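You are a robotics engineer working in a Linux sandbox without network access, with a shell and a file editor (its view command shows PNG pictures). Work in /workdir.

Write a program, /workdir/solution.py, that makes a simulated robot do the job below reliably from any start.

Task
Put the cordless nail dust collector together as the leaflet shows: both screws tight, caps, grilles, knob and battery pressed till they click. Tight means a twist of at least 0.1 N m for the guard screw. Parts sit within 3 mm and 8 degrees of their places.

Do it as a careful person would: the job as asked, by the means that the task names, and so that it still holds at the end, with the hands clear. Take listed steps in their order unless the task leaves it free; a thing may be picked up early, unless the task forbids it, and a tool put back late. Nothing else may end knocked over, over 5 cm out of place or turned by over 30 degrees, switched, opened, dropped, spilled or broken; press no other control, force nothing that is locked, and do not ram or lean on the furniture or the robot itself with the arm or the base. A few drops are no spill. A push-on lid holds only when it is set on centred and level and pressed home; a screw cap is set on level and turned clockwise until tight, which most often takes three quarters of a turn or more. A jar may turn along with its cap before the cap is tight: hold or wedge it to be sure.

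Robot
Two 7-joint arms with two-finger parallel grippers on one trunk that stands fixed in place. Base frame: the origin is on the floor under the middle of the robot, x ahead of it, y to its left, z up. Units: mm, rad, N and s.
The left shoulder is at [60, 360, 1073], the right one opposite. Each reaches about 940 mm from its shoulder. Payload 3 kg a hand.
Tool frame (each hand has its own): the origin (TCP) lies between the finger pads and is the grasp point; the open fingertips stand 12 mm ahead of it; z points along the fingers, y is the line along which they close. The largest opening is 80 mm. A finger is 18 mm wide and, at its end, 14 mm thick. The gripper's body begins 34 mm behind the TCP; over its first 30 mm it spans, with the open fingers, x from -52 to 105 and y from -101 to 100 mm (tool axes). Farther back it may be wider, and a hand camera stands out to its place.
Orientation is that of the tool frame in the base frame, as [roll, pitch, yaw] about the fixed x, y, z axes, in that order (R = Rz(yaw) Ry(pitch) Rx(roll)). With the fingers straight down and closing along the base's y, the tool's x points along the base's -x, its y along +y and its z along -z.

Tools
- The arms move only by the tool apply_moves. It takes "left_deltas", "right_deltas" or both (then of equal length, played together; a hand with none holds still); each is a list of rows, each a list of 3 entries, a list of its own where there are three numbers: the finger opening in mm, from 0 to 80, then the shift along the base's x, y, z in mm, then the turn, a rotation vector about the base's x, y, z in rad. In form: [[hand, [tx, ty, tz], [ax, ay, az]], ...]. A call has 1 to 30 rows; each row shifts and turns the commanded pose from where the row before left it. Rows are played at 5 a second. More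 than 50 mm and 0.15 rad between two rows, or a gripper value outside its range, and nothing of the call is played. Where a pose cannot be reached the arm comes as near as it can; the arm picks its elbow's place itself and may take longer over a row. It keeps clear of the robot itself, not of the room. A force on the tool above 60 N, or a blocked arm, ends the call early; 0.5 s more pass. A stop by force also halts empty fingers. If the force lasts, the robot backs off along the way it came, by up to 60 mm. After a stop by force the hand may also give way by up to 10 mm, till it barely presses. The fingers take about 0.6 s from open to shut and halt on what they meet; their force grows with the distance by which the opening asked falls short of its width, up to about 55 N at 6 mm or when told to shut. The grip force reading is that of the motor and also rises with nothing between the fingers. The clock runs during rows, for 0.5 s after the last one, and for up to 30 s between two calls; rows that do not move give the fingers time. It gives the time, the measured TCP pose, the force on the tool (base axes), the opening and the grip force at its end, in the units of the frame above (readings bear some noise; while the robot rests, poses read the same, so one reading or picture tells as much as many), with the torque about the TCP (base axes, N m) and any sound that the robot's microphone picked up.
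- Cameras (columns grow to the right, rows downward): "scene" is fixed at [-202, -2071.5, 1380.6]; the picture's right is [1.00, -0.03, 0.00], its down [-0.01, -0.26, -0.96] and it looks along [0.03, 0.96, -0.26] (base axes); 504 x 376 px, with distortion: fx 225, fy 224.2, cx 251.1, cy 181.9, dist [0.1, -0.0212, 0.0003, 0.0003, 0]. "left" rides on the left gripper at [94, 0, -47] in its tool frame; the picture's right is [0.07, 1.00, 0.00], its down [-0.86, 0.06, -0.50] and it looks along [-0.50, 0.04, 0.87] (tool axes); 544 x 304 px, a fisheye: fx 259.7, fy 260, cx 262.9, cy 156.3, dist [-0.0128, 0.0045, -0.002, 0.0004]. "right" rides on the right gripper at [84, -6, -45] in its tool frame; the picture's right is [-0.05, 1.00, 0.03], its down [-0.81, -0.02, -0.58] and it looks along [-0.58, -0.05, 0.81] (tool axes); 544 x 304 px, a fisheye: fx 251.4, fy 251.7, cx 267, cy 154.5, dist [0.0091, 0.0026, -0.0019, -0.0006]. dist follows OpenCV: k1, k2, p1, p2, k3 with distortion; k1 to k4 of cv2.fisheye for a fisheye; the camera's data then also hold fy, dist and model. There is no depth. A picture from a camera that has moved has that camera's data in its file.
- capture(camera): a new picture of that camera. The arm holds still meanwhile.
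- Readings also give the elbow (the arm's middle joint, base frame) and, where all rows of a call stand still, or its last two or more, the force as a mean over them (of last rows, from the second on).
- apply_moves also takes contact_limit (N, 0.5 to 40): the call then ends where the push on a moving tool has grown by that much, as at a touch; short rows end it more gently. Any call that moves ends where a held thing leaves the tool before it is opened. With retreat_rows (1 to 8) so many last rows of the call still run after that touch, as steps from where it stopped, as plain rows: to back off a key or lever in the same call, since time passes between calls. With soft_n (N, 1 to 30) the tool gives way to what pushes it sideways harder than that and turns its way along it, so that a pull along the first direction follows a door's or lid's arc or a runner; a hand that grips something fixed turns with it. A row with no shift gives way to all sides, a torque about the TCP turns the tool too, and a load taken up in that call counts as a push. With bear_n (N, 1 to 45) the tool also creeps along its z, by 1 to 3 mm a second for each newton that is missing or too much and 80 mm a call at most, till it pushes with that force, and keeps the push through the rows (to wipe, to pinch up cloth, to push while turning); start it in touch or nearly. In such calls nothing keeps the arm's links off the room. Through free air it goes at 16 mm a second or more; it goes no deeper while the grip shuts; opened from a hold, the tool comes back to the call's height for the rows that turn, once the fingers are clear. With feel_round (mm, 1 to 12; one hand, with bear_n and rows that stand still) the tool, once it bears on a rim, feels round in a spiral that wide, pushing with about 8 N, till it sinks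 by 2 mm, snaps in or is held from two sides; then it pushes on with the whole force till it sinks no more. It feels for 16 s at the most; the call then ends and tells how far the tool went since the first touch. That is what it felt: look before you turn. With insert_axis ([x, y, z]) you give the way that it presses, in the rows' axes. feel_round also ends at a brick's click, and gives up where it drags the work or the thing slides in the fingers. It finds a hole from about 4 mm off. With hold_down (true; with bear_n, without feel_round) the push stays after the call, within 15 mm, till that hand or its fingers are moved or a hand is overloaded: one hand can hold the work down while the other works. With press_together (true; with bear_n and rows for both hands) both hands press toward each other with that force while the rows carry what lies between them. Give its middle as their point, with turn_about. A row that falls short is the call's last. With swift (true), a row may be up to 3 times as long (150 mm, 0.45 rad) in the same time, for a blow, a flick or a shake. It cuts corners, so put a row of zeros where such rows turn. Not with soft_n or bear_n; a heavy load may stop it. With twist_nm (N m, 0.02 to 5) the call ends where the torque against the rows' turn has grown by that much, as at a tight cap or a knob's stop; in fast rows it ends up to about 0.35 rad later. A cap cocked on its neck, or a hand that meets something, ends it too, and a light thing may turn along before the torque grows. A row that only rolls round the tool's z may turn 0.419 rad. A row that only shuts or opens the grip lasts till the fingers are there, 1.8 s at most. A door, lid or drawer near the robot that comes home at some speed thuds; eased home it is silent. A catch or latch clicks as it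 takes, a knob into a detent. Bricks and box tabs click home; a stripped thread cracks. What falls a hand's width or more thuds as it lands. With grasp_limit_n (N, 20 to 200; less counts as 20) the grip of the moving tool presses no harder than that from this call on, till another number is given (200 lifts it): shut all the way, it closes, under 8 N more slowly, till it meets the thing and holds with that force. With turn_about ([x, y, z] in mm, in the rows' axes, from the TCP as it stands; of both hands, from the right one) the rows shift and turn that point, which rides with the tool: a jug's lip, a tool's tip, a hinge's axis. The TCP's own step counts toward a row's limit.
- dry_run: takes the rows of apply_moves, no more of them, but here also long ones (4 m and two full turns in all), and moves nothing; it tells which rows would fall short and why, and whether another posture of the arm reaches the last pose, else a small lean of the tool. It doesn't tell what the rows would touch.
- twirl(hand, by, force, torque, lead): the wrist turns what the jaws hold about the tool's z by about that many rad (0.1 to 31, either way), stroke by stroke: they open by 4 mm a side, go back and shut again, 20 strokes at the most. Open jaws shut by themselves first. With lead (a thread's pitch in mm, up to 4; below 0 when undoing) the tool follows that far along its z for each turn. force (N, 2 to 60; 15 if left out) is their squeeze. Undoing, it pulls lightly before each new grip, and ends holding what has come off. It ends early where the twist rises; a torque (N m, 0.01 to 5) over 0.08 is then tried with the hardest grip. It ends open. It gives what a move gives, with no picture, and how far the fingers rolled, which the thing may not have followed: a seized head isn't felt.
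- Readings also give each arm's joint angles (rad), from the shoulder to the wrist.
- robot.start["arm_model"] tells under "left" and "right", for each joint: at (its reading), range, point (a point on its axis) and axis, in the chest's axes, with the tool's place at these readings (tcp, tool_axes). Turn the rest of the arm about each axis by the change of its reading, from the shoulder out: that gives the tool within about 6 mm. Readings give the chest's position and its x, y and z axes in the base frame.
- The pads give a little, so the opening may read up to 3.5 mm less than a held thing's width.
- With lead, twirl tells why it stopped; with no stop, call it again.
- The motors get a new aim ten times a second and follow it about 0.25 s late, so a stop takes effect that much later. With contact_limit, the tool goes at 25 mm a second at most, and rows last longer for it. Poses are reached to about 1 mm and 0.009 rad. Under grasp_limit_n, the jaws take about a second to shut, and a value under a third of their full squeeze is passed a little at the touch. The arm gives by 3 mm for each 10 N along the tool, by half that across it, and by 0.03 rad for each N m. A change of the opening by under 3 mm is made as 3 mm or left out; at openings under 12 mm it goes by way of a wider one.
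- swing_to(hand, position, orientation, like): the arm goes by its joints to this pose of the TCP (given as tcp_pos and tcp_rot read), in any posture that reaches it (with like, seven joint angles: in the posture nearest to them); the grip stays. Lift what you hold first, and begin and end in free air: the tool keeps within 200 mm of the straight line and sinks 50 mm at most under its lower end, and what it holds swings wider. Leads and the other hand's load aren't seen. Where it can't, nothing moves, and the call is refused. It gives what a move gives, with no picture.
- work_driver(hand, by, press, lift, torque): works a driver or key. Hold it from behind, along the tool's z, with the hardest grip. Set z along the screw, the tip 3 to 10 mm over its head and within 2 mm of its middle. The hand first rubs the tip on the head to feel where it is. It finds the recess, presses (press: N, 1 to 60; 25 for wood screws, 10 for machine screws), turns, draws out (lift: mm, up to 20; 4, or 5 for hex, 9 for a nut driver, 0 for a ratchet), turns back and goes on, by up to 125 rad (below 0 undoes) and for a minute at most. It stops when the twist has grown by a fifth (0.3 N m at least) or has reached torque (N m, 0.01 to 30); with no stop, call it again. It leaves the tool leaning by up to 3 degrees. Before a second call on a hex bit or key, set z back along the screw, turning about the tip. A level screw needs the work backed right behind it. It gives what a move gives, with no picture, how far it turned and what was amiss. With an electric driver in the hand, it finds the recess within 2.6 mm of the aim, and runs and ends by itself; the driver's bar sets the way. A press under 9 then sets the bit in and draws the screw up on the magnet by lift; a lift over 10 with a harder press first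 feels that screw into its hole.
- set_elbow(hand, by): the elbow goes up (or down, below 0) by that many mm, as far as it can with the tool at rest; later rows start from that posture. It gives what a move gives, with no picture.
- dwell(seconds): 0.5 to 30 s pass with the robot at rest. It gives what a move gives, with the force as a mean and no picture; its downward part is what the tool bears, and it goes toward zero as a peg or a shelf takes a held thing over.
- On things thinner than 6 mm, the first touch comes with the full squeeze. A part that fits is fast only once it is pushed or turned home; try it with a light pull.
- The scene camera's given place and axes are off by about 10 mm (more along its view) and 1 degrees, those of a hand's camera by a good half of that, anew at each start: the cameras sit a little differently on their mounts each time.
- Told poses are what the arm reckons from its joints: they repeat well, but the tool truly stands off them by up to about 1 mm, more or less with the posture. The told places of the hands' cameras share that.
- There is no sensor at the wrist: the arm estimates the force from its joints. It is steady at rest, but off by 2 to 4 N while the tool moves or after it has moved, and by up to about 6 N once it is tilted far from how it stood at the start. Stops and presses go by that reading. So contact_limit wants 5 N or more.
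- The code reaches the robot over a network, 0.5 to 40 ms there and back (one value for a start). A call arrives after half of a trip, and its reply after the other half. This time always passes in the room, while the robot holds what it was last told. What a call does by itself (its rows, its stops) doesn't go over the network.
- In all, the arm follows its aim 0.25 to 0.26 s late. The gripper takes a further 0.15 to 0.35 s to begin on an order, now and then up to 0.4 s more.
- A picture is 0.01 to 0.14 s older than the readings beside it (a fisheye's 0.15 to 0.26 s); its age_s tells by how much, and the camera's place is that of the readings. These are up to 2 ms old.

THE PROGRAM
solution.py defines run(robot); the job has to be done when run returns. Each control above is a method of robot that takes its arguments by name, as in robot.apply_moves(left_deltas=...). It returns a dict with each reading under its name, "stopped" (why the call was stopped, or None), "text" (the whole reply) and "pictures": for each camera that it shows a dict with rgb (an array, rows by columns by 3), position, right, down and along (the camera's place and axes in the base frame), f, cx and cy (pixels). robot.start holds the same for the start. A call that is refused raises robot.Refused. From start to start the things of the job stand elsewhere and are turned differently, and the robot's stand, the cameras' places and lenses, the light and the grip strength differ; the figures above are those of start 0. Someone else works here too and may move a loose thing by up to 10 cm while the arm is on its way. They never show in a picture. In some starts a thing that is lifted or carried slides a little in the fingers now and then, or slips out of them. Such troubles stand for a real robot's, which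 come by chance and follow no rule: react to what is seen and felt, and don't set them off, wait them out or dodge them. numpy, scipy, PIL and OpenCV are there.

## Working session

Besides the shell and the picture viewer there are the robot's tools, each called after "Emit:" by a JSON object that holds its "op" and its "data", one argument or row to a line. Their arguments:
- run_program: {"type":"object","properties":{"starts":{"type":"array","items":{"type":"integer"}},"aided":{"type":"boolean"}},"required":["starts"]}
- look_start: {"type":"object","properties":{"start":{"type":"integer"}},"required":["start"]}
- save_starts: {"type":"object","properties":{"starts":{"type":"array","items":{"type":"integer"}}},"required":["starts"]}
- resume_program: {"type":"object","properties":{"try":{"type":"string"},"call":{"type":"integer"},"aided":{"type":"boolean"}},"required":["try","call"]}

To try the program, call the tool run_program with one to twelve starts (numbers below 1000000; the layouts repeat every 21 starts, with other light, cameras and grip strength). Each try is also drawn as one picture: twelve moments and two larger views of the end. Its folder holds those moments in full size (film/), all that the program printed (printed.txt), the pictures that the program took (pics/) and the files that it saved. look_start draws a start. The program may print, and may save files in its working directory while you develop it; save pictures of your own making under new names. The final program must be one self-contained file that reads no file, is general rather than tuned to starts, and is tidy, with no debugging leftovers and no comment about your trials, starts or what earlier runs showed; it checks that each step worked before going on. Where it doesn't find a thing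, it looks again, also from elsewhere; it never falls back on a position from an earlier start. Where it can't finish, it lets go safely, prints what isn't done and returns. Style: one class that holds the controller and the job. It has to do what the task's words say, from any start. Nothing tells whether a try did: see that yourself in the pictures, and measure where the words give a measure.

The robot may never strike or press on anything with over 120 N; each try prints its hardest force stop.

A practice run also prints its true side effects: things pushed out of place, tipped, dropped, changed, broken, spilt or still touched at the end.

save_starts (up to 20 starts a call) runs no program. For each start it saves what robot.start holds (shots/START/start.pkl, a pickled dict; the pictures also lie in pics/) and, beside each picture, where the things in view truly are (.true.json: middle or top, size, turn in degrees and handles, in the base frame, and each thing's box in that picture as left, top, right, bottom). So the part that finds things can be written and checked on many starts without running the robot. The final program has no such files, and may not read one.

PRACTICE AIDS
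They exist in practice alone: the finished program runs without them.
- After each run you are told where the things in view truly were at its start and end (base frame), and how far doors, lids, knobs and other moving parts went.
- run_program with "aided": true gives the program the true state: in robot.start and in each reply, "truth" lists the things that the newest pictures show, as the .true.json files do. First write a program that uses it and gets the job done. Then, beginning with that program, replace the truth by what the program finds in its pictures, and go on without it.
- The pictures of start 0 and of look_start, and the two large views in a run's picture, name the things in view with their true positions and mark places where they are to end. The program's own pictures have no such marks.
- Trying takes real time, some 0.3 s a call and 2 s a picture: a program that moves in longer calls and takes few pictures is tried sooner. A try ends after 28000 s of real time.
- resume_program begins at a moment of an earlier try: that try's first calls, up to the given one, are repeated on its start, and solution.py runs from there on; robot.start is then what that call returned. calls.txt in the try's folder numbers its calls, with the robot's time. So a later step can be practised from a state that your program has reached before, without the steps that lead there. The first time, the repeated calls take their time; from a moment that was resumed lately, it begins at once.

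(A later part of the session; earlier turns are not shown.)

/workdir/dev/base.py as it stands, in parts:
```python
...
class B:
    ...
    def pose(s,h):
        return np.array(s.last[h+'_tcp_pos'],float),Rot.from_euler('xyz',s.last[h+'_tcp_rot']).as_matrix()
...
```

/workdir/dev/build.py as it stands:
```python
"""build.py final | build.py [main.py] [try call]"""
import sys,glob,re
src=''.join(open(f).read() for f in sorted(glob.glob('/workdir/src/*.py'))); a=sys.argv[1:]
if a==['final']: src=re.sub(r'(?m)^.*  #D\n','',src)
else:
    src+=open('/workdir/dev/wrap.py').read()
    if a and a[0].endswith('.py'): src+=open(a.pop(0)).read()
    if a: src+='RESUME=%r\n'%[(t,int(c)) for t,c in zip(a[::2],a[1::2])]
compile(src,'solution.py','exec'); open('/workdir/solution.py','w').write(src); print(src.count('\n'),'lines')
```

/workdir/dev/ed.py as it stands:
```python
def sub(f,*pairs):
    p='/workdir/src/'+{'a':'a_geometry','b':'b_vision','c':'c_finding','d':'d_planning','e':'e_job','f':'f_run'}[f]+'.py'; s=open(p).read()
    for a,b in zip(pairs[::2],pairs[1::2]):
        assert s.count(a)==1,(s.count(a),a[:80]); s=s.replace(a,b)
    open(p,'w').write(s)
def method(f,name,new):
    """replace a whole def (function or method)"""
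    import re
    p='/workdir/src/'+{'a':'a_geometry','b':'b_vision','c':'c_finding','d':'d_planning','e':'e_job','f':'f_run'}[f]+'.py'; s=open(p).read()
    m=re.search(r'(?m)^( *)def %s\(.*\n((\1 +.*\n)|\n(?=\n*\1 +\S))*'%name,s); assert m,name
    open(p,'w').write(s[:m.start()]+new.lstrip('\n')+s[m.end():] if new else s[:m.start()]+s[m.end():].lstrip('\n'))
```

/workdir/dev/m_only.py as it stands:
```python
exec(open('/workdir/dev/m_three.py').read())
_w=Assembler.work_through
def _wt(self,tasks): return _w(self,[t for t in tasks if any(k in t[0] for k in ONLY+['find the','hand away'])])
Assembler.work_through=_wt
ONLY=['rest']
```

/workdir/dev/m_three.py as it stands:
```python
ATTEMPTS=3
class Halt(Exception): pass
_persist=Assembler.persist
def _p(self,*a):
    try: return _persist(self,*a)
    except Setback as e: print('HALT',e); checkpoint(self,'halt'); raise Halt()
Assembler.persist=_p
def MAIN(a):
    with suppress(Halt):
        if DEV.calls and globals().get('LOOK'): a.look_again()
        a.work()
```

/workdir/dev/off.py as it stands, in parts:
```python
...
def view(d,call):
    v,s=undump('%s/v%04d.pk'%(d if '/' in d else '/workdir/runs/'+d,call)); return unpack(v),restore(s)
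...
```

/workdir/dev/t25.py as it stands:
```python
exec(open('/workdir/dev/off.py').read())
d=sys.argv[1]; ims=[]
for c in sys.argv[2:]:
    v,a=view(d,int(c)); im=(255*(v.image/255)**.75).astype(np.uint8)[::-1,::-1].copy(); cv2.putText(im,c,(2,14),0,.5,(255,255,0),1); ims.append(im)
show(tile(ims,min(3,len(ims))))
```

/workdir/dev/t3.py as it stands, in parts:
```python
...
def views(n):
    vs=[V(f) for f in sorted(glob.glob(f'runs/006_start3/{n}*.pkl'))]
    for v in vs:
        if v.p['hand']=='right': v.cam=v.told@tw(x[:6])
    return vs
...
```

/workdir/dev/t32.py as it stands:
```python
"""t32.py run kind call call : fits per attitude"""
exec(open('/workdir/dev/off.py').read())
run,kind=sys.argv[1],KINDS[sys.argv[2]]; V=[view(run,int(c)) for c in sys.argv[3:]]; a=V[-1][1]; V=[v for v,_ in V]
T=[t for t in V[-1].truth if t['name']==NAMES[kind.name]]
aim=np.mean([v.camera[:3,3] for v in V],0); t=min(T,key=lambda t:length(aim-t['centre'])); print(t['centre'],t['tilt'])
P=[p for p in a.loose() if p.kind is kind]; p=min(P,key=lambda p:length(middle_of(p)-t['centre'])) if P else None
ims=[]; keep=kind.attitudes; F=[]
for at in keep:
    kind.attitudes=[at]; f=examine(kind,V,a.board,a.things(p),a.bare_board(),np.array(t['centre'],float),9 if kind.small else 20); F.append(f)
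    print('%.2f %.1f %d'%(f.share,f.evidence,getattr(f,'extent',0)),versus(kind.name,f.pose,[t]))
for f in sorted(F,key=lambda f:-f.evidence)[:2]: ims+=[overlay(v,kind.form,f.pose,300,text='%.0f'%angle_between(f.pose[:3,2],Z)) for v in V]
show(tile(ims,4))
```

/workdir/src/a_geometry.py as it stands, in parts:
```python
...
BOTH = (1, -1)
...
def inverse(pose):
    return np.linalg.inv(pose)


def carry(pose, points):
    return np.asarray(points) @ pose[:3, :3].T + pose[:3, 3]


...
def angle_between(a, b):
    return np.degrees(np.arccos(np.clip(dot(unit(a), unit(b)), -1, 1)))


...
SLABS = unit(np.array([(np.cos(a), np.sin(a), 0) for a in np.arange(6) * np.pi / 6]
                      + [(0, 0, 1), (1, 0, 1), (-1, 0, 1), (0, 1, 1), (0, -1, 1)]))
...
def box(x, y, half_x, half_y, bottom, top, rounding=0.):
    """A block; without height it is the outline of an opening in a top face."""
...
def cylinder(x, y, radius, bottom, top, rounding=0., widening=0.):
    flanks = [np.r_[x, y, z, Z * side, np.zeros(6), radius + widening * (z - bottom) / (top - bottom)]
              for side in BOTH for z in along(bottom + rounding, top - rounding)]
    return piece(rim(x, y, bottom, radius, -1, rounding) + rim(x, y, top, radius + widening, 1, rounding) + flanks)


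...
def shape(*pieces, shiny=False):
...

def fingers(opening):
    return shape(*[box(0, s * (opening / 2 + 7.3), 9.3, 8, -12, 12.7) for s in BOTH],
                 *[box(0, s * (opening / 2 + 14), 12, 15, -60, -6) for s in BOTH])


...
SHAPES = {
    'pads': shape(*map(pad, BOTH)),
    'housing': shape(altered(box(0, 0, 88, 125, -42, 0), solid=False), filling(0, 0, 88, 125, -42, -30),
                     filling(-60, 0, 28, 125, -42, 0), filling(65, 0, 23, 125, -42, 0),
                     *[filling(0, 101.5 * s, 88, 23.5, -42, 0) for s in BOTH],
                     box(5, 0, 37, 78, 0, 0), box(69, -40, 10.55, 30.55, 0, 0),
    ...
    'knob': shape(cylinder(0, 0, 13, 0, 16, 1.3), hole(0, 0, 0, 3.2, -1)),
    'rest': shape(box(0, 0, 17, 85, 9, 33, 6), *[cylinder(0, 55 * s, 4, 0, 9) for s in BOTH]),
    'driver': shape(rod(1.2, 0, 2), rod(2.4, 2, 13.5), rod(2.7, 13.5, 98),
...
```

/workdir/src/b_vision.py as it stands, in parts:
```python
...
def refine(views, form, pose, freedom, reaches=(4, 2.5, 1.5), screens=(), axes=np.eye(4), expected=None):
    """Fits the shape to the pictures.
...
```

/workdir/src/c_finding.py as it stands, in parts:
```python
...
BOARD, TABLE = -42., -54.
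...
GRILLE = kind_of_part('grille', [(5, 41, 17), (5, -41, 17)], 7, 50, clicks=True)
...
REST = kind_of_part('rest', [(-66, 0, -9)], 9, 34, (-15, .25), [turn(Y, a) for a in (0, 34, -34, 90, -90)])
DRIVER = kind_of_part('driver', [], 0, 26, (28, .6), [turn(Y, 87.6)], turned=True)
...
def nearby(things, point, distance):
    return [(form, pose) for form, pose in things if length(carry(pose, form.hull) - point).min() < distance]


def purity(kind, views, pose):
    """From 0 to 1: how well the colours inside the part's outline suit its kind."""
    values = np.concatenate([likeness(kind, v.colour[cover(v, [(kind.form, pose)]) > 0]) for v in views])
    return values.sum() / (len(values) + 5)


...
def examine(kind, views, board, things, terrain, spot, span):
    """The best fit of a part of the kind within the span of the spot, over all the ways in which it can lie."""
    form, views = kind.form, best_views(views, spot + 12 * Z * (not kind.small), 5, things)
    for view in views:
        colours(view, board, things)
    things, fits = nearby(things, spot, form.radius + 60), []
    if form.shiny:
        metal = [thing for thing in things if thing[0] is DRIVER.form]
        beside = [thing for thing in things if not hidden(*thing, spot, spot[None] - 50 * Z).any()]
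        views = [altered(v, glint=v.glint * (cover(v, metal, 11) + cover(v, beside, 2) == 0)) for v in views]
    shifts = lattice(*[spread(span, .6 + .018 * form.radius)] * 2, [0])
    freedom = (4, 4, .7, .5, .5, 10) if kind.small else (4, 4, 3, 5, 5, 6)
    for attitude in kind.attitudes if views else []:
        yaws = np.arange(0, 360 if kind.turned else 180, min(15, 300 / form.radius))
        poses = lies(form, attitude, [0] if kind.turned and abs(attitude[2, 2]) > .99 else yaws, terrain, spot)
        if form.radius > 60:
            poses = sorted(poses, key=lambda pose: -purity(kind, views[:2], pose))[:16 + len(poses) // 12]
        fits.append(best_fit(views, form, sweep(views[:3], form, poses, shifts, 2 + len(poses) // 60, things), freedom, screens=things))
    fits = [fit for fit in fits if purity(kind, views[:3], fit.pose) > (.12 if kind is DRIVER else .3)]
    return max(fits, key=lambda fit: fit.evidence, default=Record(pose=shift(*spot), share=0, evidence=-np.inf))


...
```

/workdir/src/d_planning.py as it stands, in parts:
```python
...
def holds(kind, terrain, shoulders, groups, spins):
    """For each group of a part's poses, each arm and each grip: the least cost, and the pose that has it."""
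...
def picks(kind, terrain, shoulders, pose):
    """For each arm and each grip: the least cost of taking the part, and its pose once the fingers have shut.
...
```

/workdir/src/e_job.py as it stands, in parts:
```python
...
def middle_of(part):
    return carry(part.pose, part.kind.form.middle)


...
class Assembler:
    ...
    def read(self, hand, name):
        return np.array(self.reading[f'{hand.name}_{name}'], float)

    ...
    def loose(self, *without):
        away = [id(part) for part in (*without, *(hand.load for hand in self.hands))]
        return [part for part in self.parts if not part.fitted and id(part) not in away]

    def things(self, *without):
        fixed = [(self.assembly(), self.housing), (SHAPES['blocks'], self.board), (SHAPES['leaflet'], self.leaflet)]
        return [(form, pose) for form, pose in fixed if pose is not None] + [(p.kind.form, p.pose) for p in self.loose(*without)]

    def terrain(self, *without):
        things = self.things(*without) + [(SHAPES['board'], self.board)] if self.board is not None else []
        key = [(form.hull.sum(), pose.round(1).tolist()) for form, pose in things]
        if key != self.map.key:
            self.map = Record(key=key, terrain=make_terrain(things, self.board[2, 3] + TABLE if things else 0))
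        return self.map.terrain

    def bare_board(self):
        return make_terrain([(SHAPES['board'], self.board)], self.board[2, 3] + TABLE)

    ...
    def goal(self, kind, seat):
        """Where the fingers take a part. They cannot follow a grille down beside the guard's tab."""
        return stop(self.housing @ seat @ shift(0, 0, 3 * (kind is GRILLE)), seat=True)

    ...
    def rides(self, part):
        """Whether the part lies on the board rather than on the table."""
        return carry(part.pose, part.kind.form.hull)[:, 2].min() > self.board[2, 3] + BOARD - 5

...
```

```bash
cd /workdir && for d in runs/042*; do grep "^#" $d/log.txt | grep -v housing | awk '/ plan /{p=$5" "$6; s=$0; sub(/.*> </,"",s); sub(/^[^]]*\]/,"",s)} / held /{h=$0; sub(/.*\] [a-z]*@[^]]*\]/,"",h); k=$0; sub(/@.*/,"",k); sub(/.* /,"",k); sh=$3"/"$4} /lowered/{l=$0; sub(/.*lowered/,"",l); sub(/ of.*/,"",l)} /felt round/{f=$0; sub(/ felt round/,"",f); print k,p,s,sh,h,"low",l,f}' | tr -s ' '; done; cat > /tmp/t.py <<'E'
exec(open('/workdir/dev/off.py').read())
v,a=view('042_start2',541)
p=min([p for p in a.loose() if p.kind is GRILLE],key=lambda p:p.pose[0,3]); T=a.terrain(p)
print(picks(GRILLE,T,a.shoulders,p.pose)[0][1]); print(holds(GRILLE,T,a.shoulders,[[a.goal(GRILLE,GRILLE.seats[0]).pose]],GRILLE.spins)[0][0][1]); print(a.doubts)
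E
python3 /tmp/t.py; grep "^#5[34]" runs/042_start2/log.txt | grep "plan\|insp" | cut -c1-120
```

```text
filter left 0 [-0. 0.] -93> 0.73/99 err[ 0.2 -1.3 1.9] t0/4 low [-0.3 -0.2 5.6] #504 [-1.7 1.2 4.2]
grille right 1 [0. 0.] -3> 0.70/506 err[-0.3 -0.1 0.1] t0/0 low [0.4 0.7 3.7] #583 [-1. -2.6 -1.1]
cap left 3 [-9. -4.] -65> 0.61/45 err[-1.3 0.5 0.2] t1/3 low [ 0.6 -0.2 6.6] #196 [-0.9 1.4 0.7]
grille right 2 [ 1. 10.] -5> 0.71/435 err[0.4 0. 0.1] t0/1 low [ 0.2 -0.1 4.1] #644 [ 0.6 0.1 -1.4]
knob right 0 [ 0. -0.] 45> 0.72/59 err[-0.5 -0.7 0.8] t1/1 low [ 0.3 -0.1 10.3] #708 [-2. -0.4 1.2]
rest right 0 [ 0. -0.] 85> 0.88/45 err[ 0. -0.3 -0.6] t0/6 low [ 0.1 -0. 8.3] #741 [-2.1 0.7 0.8]
cap right 0 [ 0. -0.] 46> 0.59/43 err[-0.7 0. 0.9] t1/2 low [-0.3 0.5 5.6] #144 [-0.8 -0.7 -0.4]
grille right 5 [ -2. -20.] -4> 0.80/403 err[-0.1 0.7 -0.3] t0/0 low [ 0.5 -0.1 3.6] #528 [ 0.5 -1.5 -1.3]
knob right 3 [ 6. -8.] 36> 0.70/63 err[-1.6 -0.2 0.5] t1/0 low [0.9 0.1 9.5] #622 [-1.4 -0.6 0.8]
cap left 3 [-9. -5.] -60> 0.65/45 err[-1.4 2.2 0.4] t2/2 low [-0.2 -0.2 6.7] #135 [-5.8 1.8 2.4]
cap left 3 [-10. 0.] -91> 0.69/43 err[0.4 1.8 0.7] t1/1 low [0.5 0.3 6.6] #169 [-2.5 2.8 2.2]
screw right 2 [ 73. -14.] -101> 0.82/32 err[-0.2 -0.1 -0.8] t4/6 low [ 0.2 -0.3 2.6] #299 [-2.4 -1.7 -2. ]
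rest right 0 [ 0. -0.] 89> 0.85/73 err[-1.1 0.7 -1.9] t0/14 low [0.5 0.2 6.8] #673 [-3.7 0.8 0.9]
#531 inspect 0.86 battery@[ 656. -403.  756.] err[-0.1 -0.8 -0.2] t0/0
#531 plan battery 4.04 right 21 [  60. -278.  -42.] <[ 656. -403.  775.] [0. 0.] 41> <[ 723. -402.  775.] [-0.  0.] 85>
#541 plan grille inf left 0 direct <[ 605. -477.  750.] [-0.  0.] 137> <[694. -81. 812.] [-0. -0.] -5>Traceback (most recent call last):
  File "/tmp/t.py", line 2, in <module>
    v,a=view('042_start2',541)
        ~~~~^^^^^^^^^^^^^^^^^^
  File "<string>", line 7, in view
  File "<string>", line 1894, in undump
FileNotFoundError: [Errno 2] No such file or directory: '/workdir/runs/042_start2/v0541.pk'
```

```bash
cd /workdir && grep "^#5[23]" runs/042_start2/log.txt | grep "plan\|insp\|====" | cut -c1-120;  cat > /tmp/t.py <<'E'
exec(open('/workdir/dev/off.py').read())
v,a=view('042_start2',543)
p=min([p for p in a.loose() if p.kind is GRILLE],key=lambda p:p.pose[0,3]); T=a.terrain(p)
print(picks(GRILLE,T,a.shoulders,p.pose)[0][1]); print(holds(GRILLE,T,a.shoulders,[[a.goal(GRILLE,GRILLE.seats[0]).pose]],GRILLE.spins)[0][0][1]); print([(q.kind.name,middle_of(q).round(),round(angle_between(q.pose[:3,2],Z))) for q in a.loose()])
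E
python3 /tmp/t.py
```

```text
#523 inspect 0.82 grille@[ 604. -477.  738.] err[ 0.4 -0.6  0.4] t1/0
#523 plan grille inf left 0 direct <[ 604. -477.  750.] [-0.  0.] 137> <[694. -81. 812.] [-0. -0.] -5>
#523 plan grille 1.71 right 2 direct <[ 605. -477.  751.] [7. 7.] -43> <[695. -81. 813.] [ 1. 10.] -5>
#523 plan grille inf left 0 direct <[ 604. -477.  750.] [-0.  0.] 137> <[694. -81. 812.] [-0. -0.] -5>
#523 plan grille inf left 0 direct <[ 604. -477.  750.] [-0.  0.] 137> <[694. -81. 812.] [-0. -0.] -5>
#527 inspect 0.83 grille@[ 605. -477.  738.] err[ 0.7 -0.5  0.4] t0/0
#527 plan grille inf left 0 direct <[ 605. -477.  750.] [-0.  0.] 137> <[694. -81. 812.] [-0. -0.] -5>
#527 plan grille inf left 0 direct <[ 605. -477.  750.] [-0.  0.] 137> <[694. -81. 812.] [-0. -0.] -5>
#527 plan grille inf left 0 direct <[ 605. -477.  750.] [-0.  0.] 137> <[694. -81. 812.] [-0. -0.] -5>
#527 plan grille inf left 0 direct <[ 605. -477.  750.] [-0.  0.] 137> <[694. -81. 812.] [-0. -0.] -5>
#531 inspect 0.86 battery@[ 656. -403.  756.] err[-0.1 -0.8 -0.2] t0/0
#531 plan battery 4.04 right 21 [  60. -278.  -42.] <[ 656. -403.  775.] [0. 0.] 41> <[ 723. -402.  775.] [-0.  0.] 85>
[inf inf inf inf inf inf inf inf inf inf inf inf inf inf inf inf inf inf inf inf]
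[0.04 0.04 0.05 0.07 0.18 0.2  0.72 0.97 0.82 2.75 0.   0.   0.03 0.03 0.11 0.12 0.38  inf 0.71  inf]
[('driver', array([ 543., -399.,  746.]), 88), ('rest', array([621., 138., 751.]), 17), ('battery', array([ 723., -402.,  756.]), 0), ('grille', array([ 604., -477.,  738.]), 0), ('grille', array([ 605., -477.,  738.]), 0), ('knob', array([ 513., -253.,  741.]), 0)]
```

```bash
cd /workdir && grep "find grille\|find rest\|inspect.*rest" runs/042_start2/log.txt | cut -c1-110 | sed -n '1,6p;$p'; python3 dev/t25.py 042_start2 118 114 116
```

```text
#34 find rest 0.83 0.41 rest@[683. 131. 750.] err[-0.3  0.3 -0.7] t9/2
#34 find grille 0.81 0.82 grille@[ 663. -511.  738.] err[ 0.8  0.1 -0.1] t0/0
#34 find grille 0.82 0.17 grille@[ 836. -567.  739.] err[1.  0.5 0.7] t1/0
#141 find rest 0.91 0.91 0.37 rest@[621. 138. 751.] err[-0.4  0.5 -0.3] t17/2
#141 find grille 0.82 0.61 0.89 0.88 grille@[ 604. -476.  738.] err[ 0.3 -0.2  0. ] t0/0
#141 find grille 0.62 0.89 0.88 0.20 grille@[ 618. -489.  738.] err[ 13.7 -12.6  -0.2] t1/0
#725 inspect 0.85 rest@[621. 137. 750.] err[-0.3  0.4 -0.5] t16/2
```

View /workdir/v/a.png

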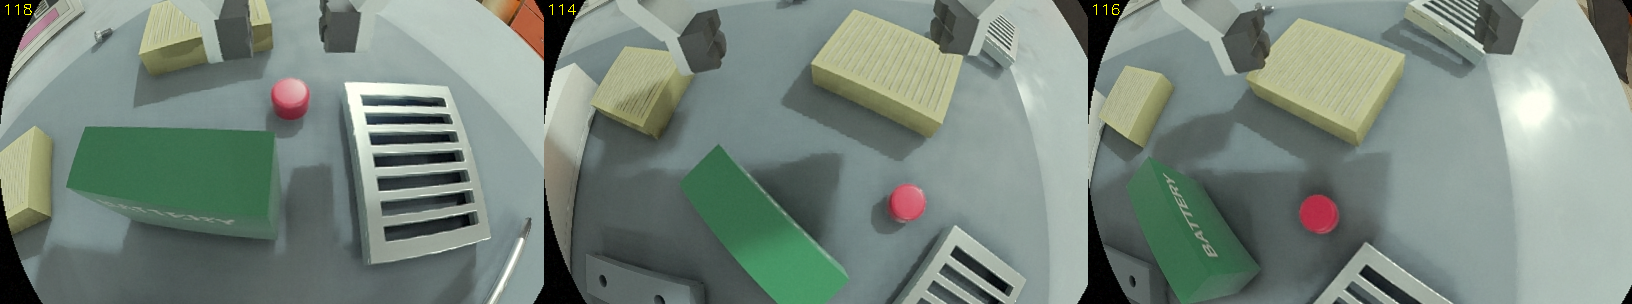

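```bash
cd /workdir && python3 dev/t32.py 042_start2 rest 723 725
```

```text
[621.0, 137.0, 751.0] 2
0.85 5.9 117 rest@[621. 137. 750.] err[-0.26  0.35 -0.54] t16/2
0.85 5.9 117 rest@[621. 137. 750.] err[-0.25  0.36 -0.54] t17/2
0.84 5.9 117 rest@[621. 137. 750.] err[-0.26  0.36 -0.53] t17/2
0.64 3.7 120 rest@[621. 135. 753.] err[-0.43 -1.87  1.5 ] t33/2
0.60 3.4 128 rest@[621. 138. 754.] err[0.19 1.02 2.89] t34/2
```

View /workdir/v/a.png

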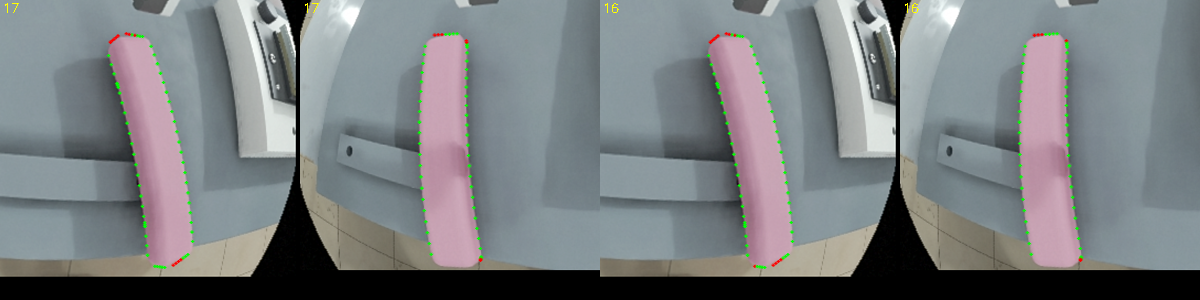

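```bash
cd /workdir && cat > dev/t33.py <<'E'
exec(open('/workdir/dev/off.py').read())
C=[]
for d in sorted(glob.glob('runs/04[0-9]_*')):
    seen=set()
    for l in open(d+'/log.txt'):
        m=re.match(r'#(\d+) inspect .* rest@.* t\d+/(\d+)',l)
        if m and m[2] not in seen: seen.add(m[2]); C.append((d,int(m[1]),int(m[2])))
print([c[2] for c in C])
D=[]
for d,c,tt in C:
    V=[view(d,k) for k in (c-2,c)]; a=V[-1][1]; V=[v for v,_ in V]; p=[p for p in a.loose() if p.kind is REST][0]
    D.append((V,a.things(p),examine(REST,V,a.board,a.things(p),a.bare_board(),middle_of(p),20).pose))
for r,hx,hz in ((6,17,12),(7,17,12),(8,17,12),(9,17,12),(7,17,11.5),(7,16.5,12)):
    F=shape(box(0,0,hx,85,21-hz,21+hz,r),*[cylinder(0, 55 * s, 4, 0, 9) for s in BOTH]); o=[refine(V,F,refine(V,F,p,(4,4,3,5,5,6),screens=nearby(T,p[:3,3],150)).pose,(4,4,3,5,5,6),screens=nearby(T,p[:3,3],150)) for V,T,p in D]
    print(r,hx,hz,'%.3f'%np.mean([f.share for f in o]),[round(angle_between(f.pose[:3,2],Z)) for f in o])
E
python3 dev/t33.py
```

```text
[90, 33, 20, 90, 25, 23, 2, 90, 33, 37, 33]
6 17 12 0.709 [86, 36, 25, 93, 6, 31, 16, 93, 36, 41, 36]
7 17 12 0.772 [89, 35, 23, 88, 3, 26, 11, 88, 35, 39, 34]
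8 17 12 0.815 [89, 32, 19, 88, 1, 22, 3, 88, 31, 37, 32]
9 17 12 0.769 [86, 28, 15, 86, 5, 17, 1, 85, 27, 35, 29]
7 17 11.5 0.807 [89, 30, 20, 88, 5, 22, 4, 88, 31, 36, 31]
7 16.5 12 0.748 [89, 34, 17, 88, 3, 22, 2, 88, 34, 39, 34]
```

```bash
cd /workdir && cat > /tmp/e.py <<'E'
exec(open('/workdir/dev/ed.py').read())
sub('a',"box(0, 0, 17, 85, 9, 33, 6)","box(0, 0, 17, 85, 9, 33, 7.8)","def fingers(opening):",'''def inside(form, pose, points):
    reach = (carry(inverse(pose), points) @ SLABS.T)[:, None]
    return ((reach > form.low) & (reach < form.high)).all(-1).any(-1)


def fingers(opening):''')
sub('c',"""    fits = [fit for fit in fits if purity(kind, views[:3], fit.pose) > (.12 if kind is DRIVER else .3)]
""","""    fits = [fit for fit in fits if purity(kind, views[:3], fit.pose) > (.12 if kind is DRIVER else .3)
            and all(inside(*thing, carry(fit.pose, (form.sparse + form.balance) / 2)).mean() < .2 for thing in things)]
""")
E
python3 /tmp/e.py; grep "inspect.*rest\|pick rest" runs/042_start16/log.txt | cut -c1-140;  c=$(grep "inspect.*rest" runs/042_start16/log.txt | head -1 | cut -d' ' -f1 | tr -d '#'); python3 dev/t32.py 042_start16 rest $((c-2)) $c
```

```text
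#111 inspect 0 rest@[622. 378. 766.] err[123.1  -4.4  15.1] t0/25
#720 inspect 0.80 rest@[499. 383. 752.] err[0.9 1.1 1.3] t30/23
#723 pick rest left <[494. 383. 762.] [ -1. -24.] 87> 0.81 49 [ 0.3 -0.9 -1. ] rest@[498. 383. 752.] err[0.2 1.1 1.2] t24/23
[499.0, 382.0, 751.0] 25
0.94 5.0 60 rest@[498. 381. 751.] err[-0.92 -0.57  0.04] t22/25
0.94 5.0 60 rest@[498. 381. 751.] err[-0.89 -0.61  0.11] t23/25
0.93 4.9 60 rest@[498. 381. 751.] err[-1.01 -0.51 -0.09] t21/25
0.79 3.8 60 rest@[501. 387. 760.] err[1.68 4.85 8.54] t39/25
0.58 2.9 103 rest@[494. 381. 760.] err[-4.64 -0.6   9.06] t153/25
```

View /workdir/v/a.png

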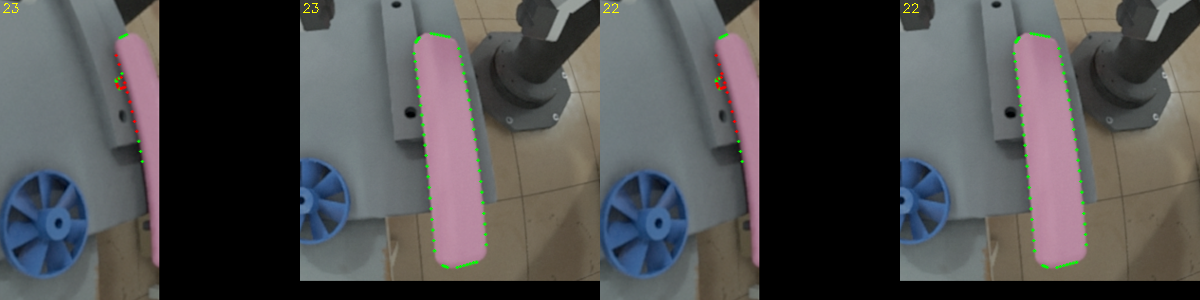

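```bash
cd /workdir && cat > /tmp/e.py <<'E'
exec(open('/workdir/dev/ed.py').read())
sub('e',"return carry(part.pose, part.kind.form.hull)[:, 2].min() > self.board[2, 3] + BOARD - 5","return inside(SHAPES['board'], self.board, [[*middle_of(part)[:2], self.board[2, 3] + BOARD - 5]])[0]")
E
python3 /tmp/e.py; python3 dev/build.py dev/m_three.py
```

```text
1965 lines
```

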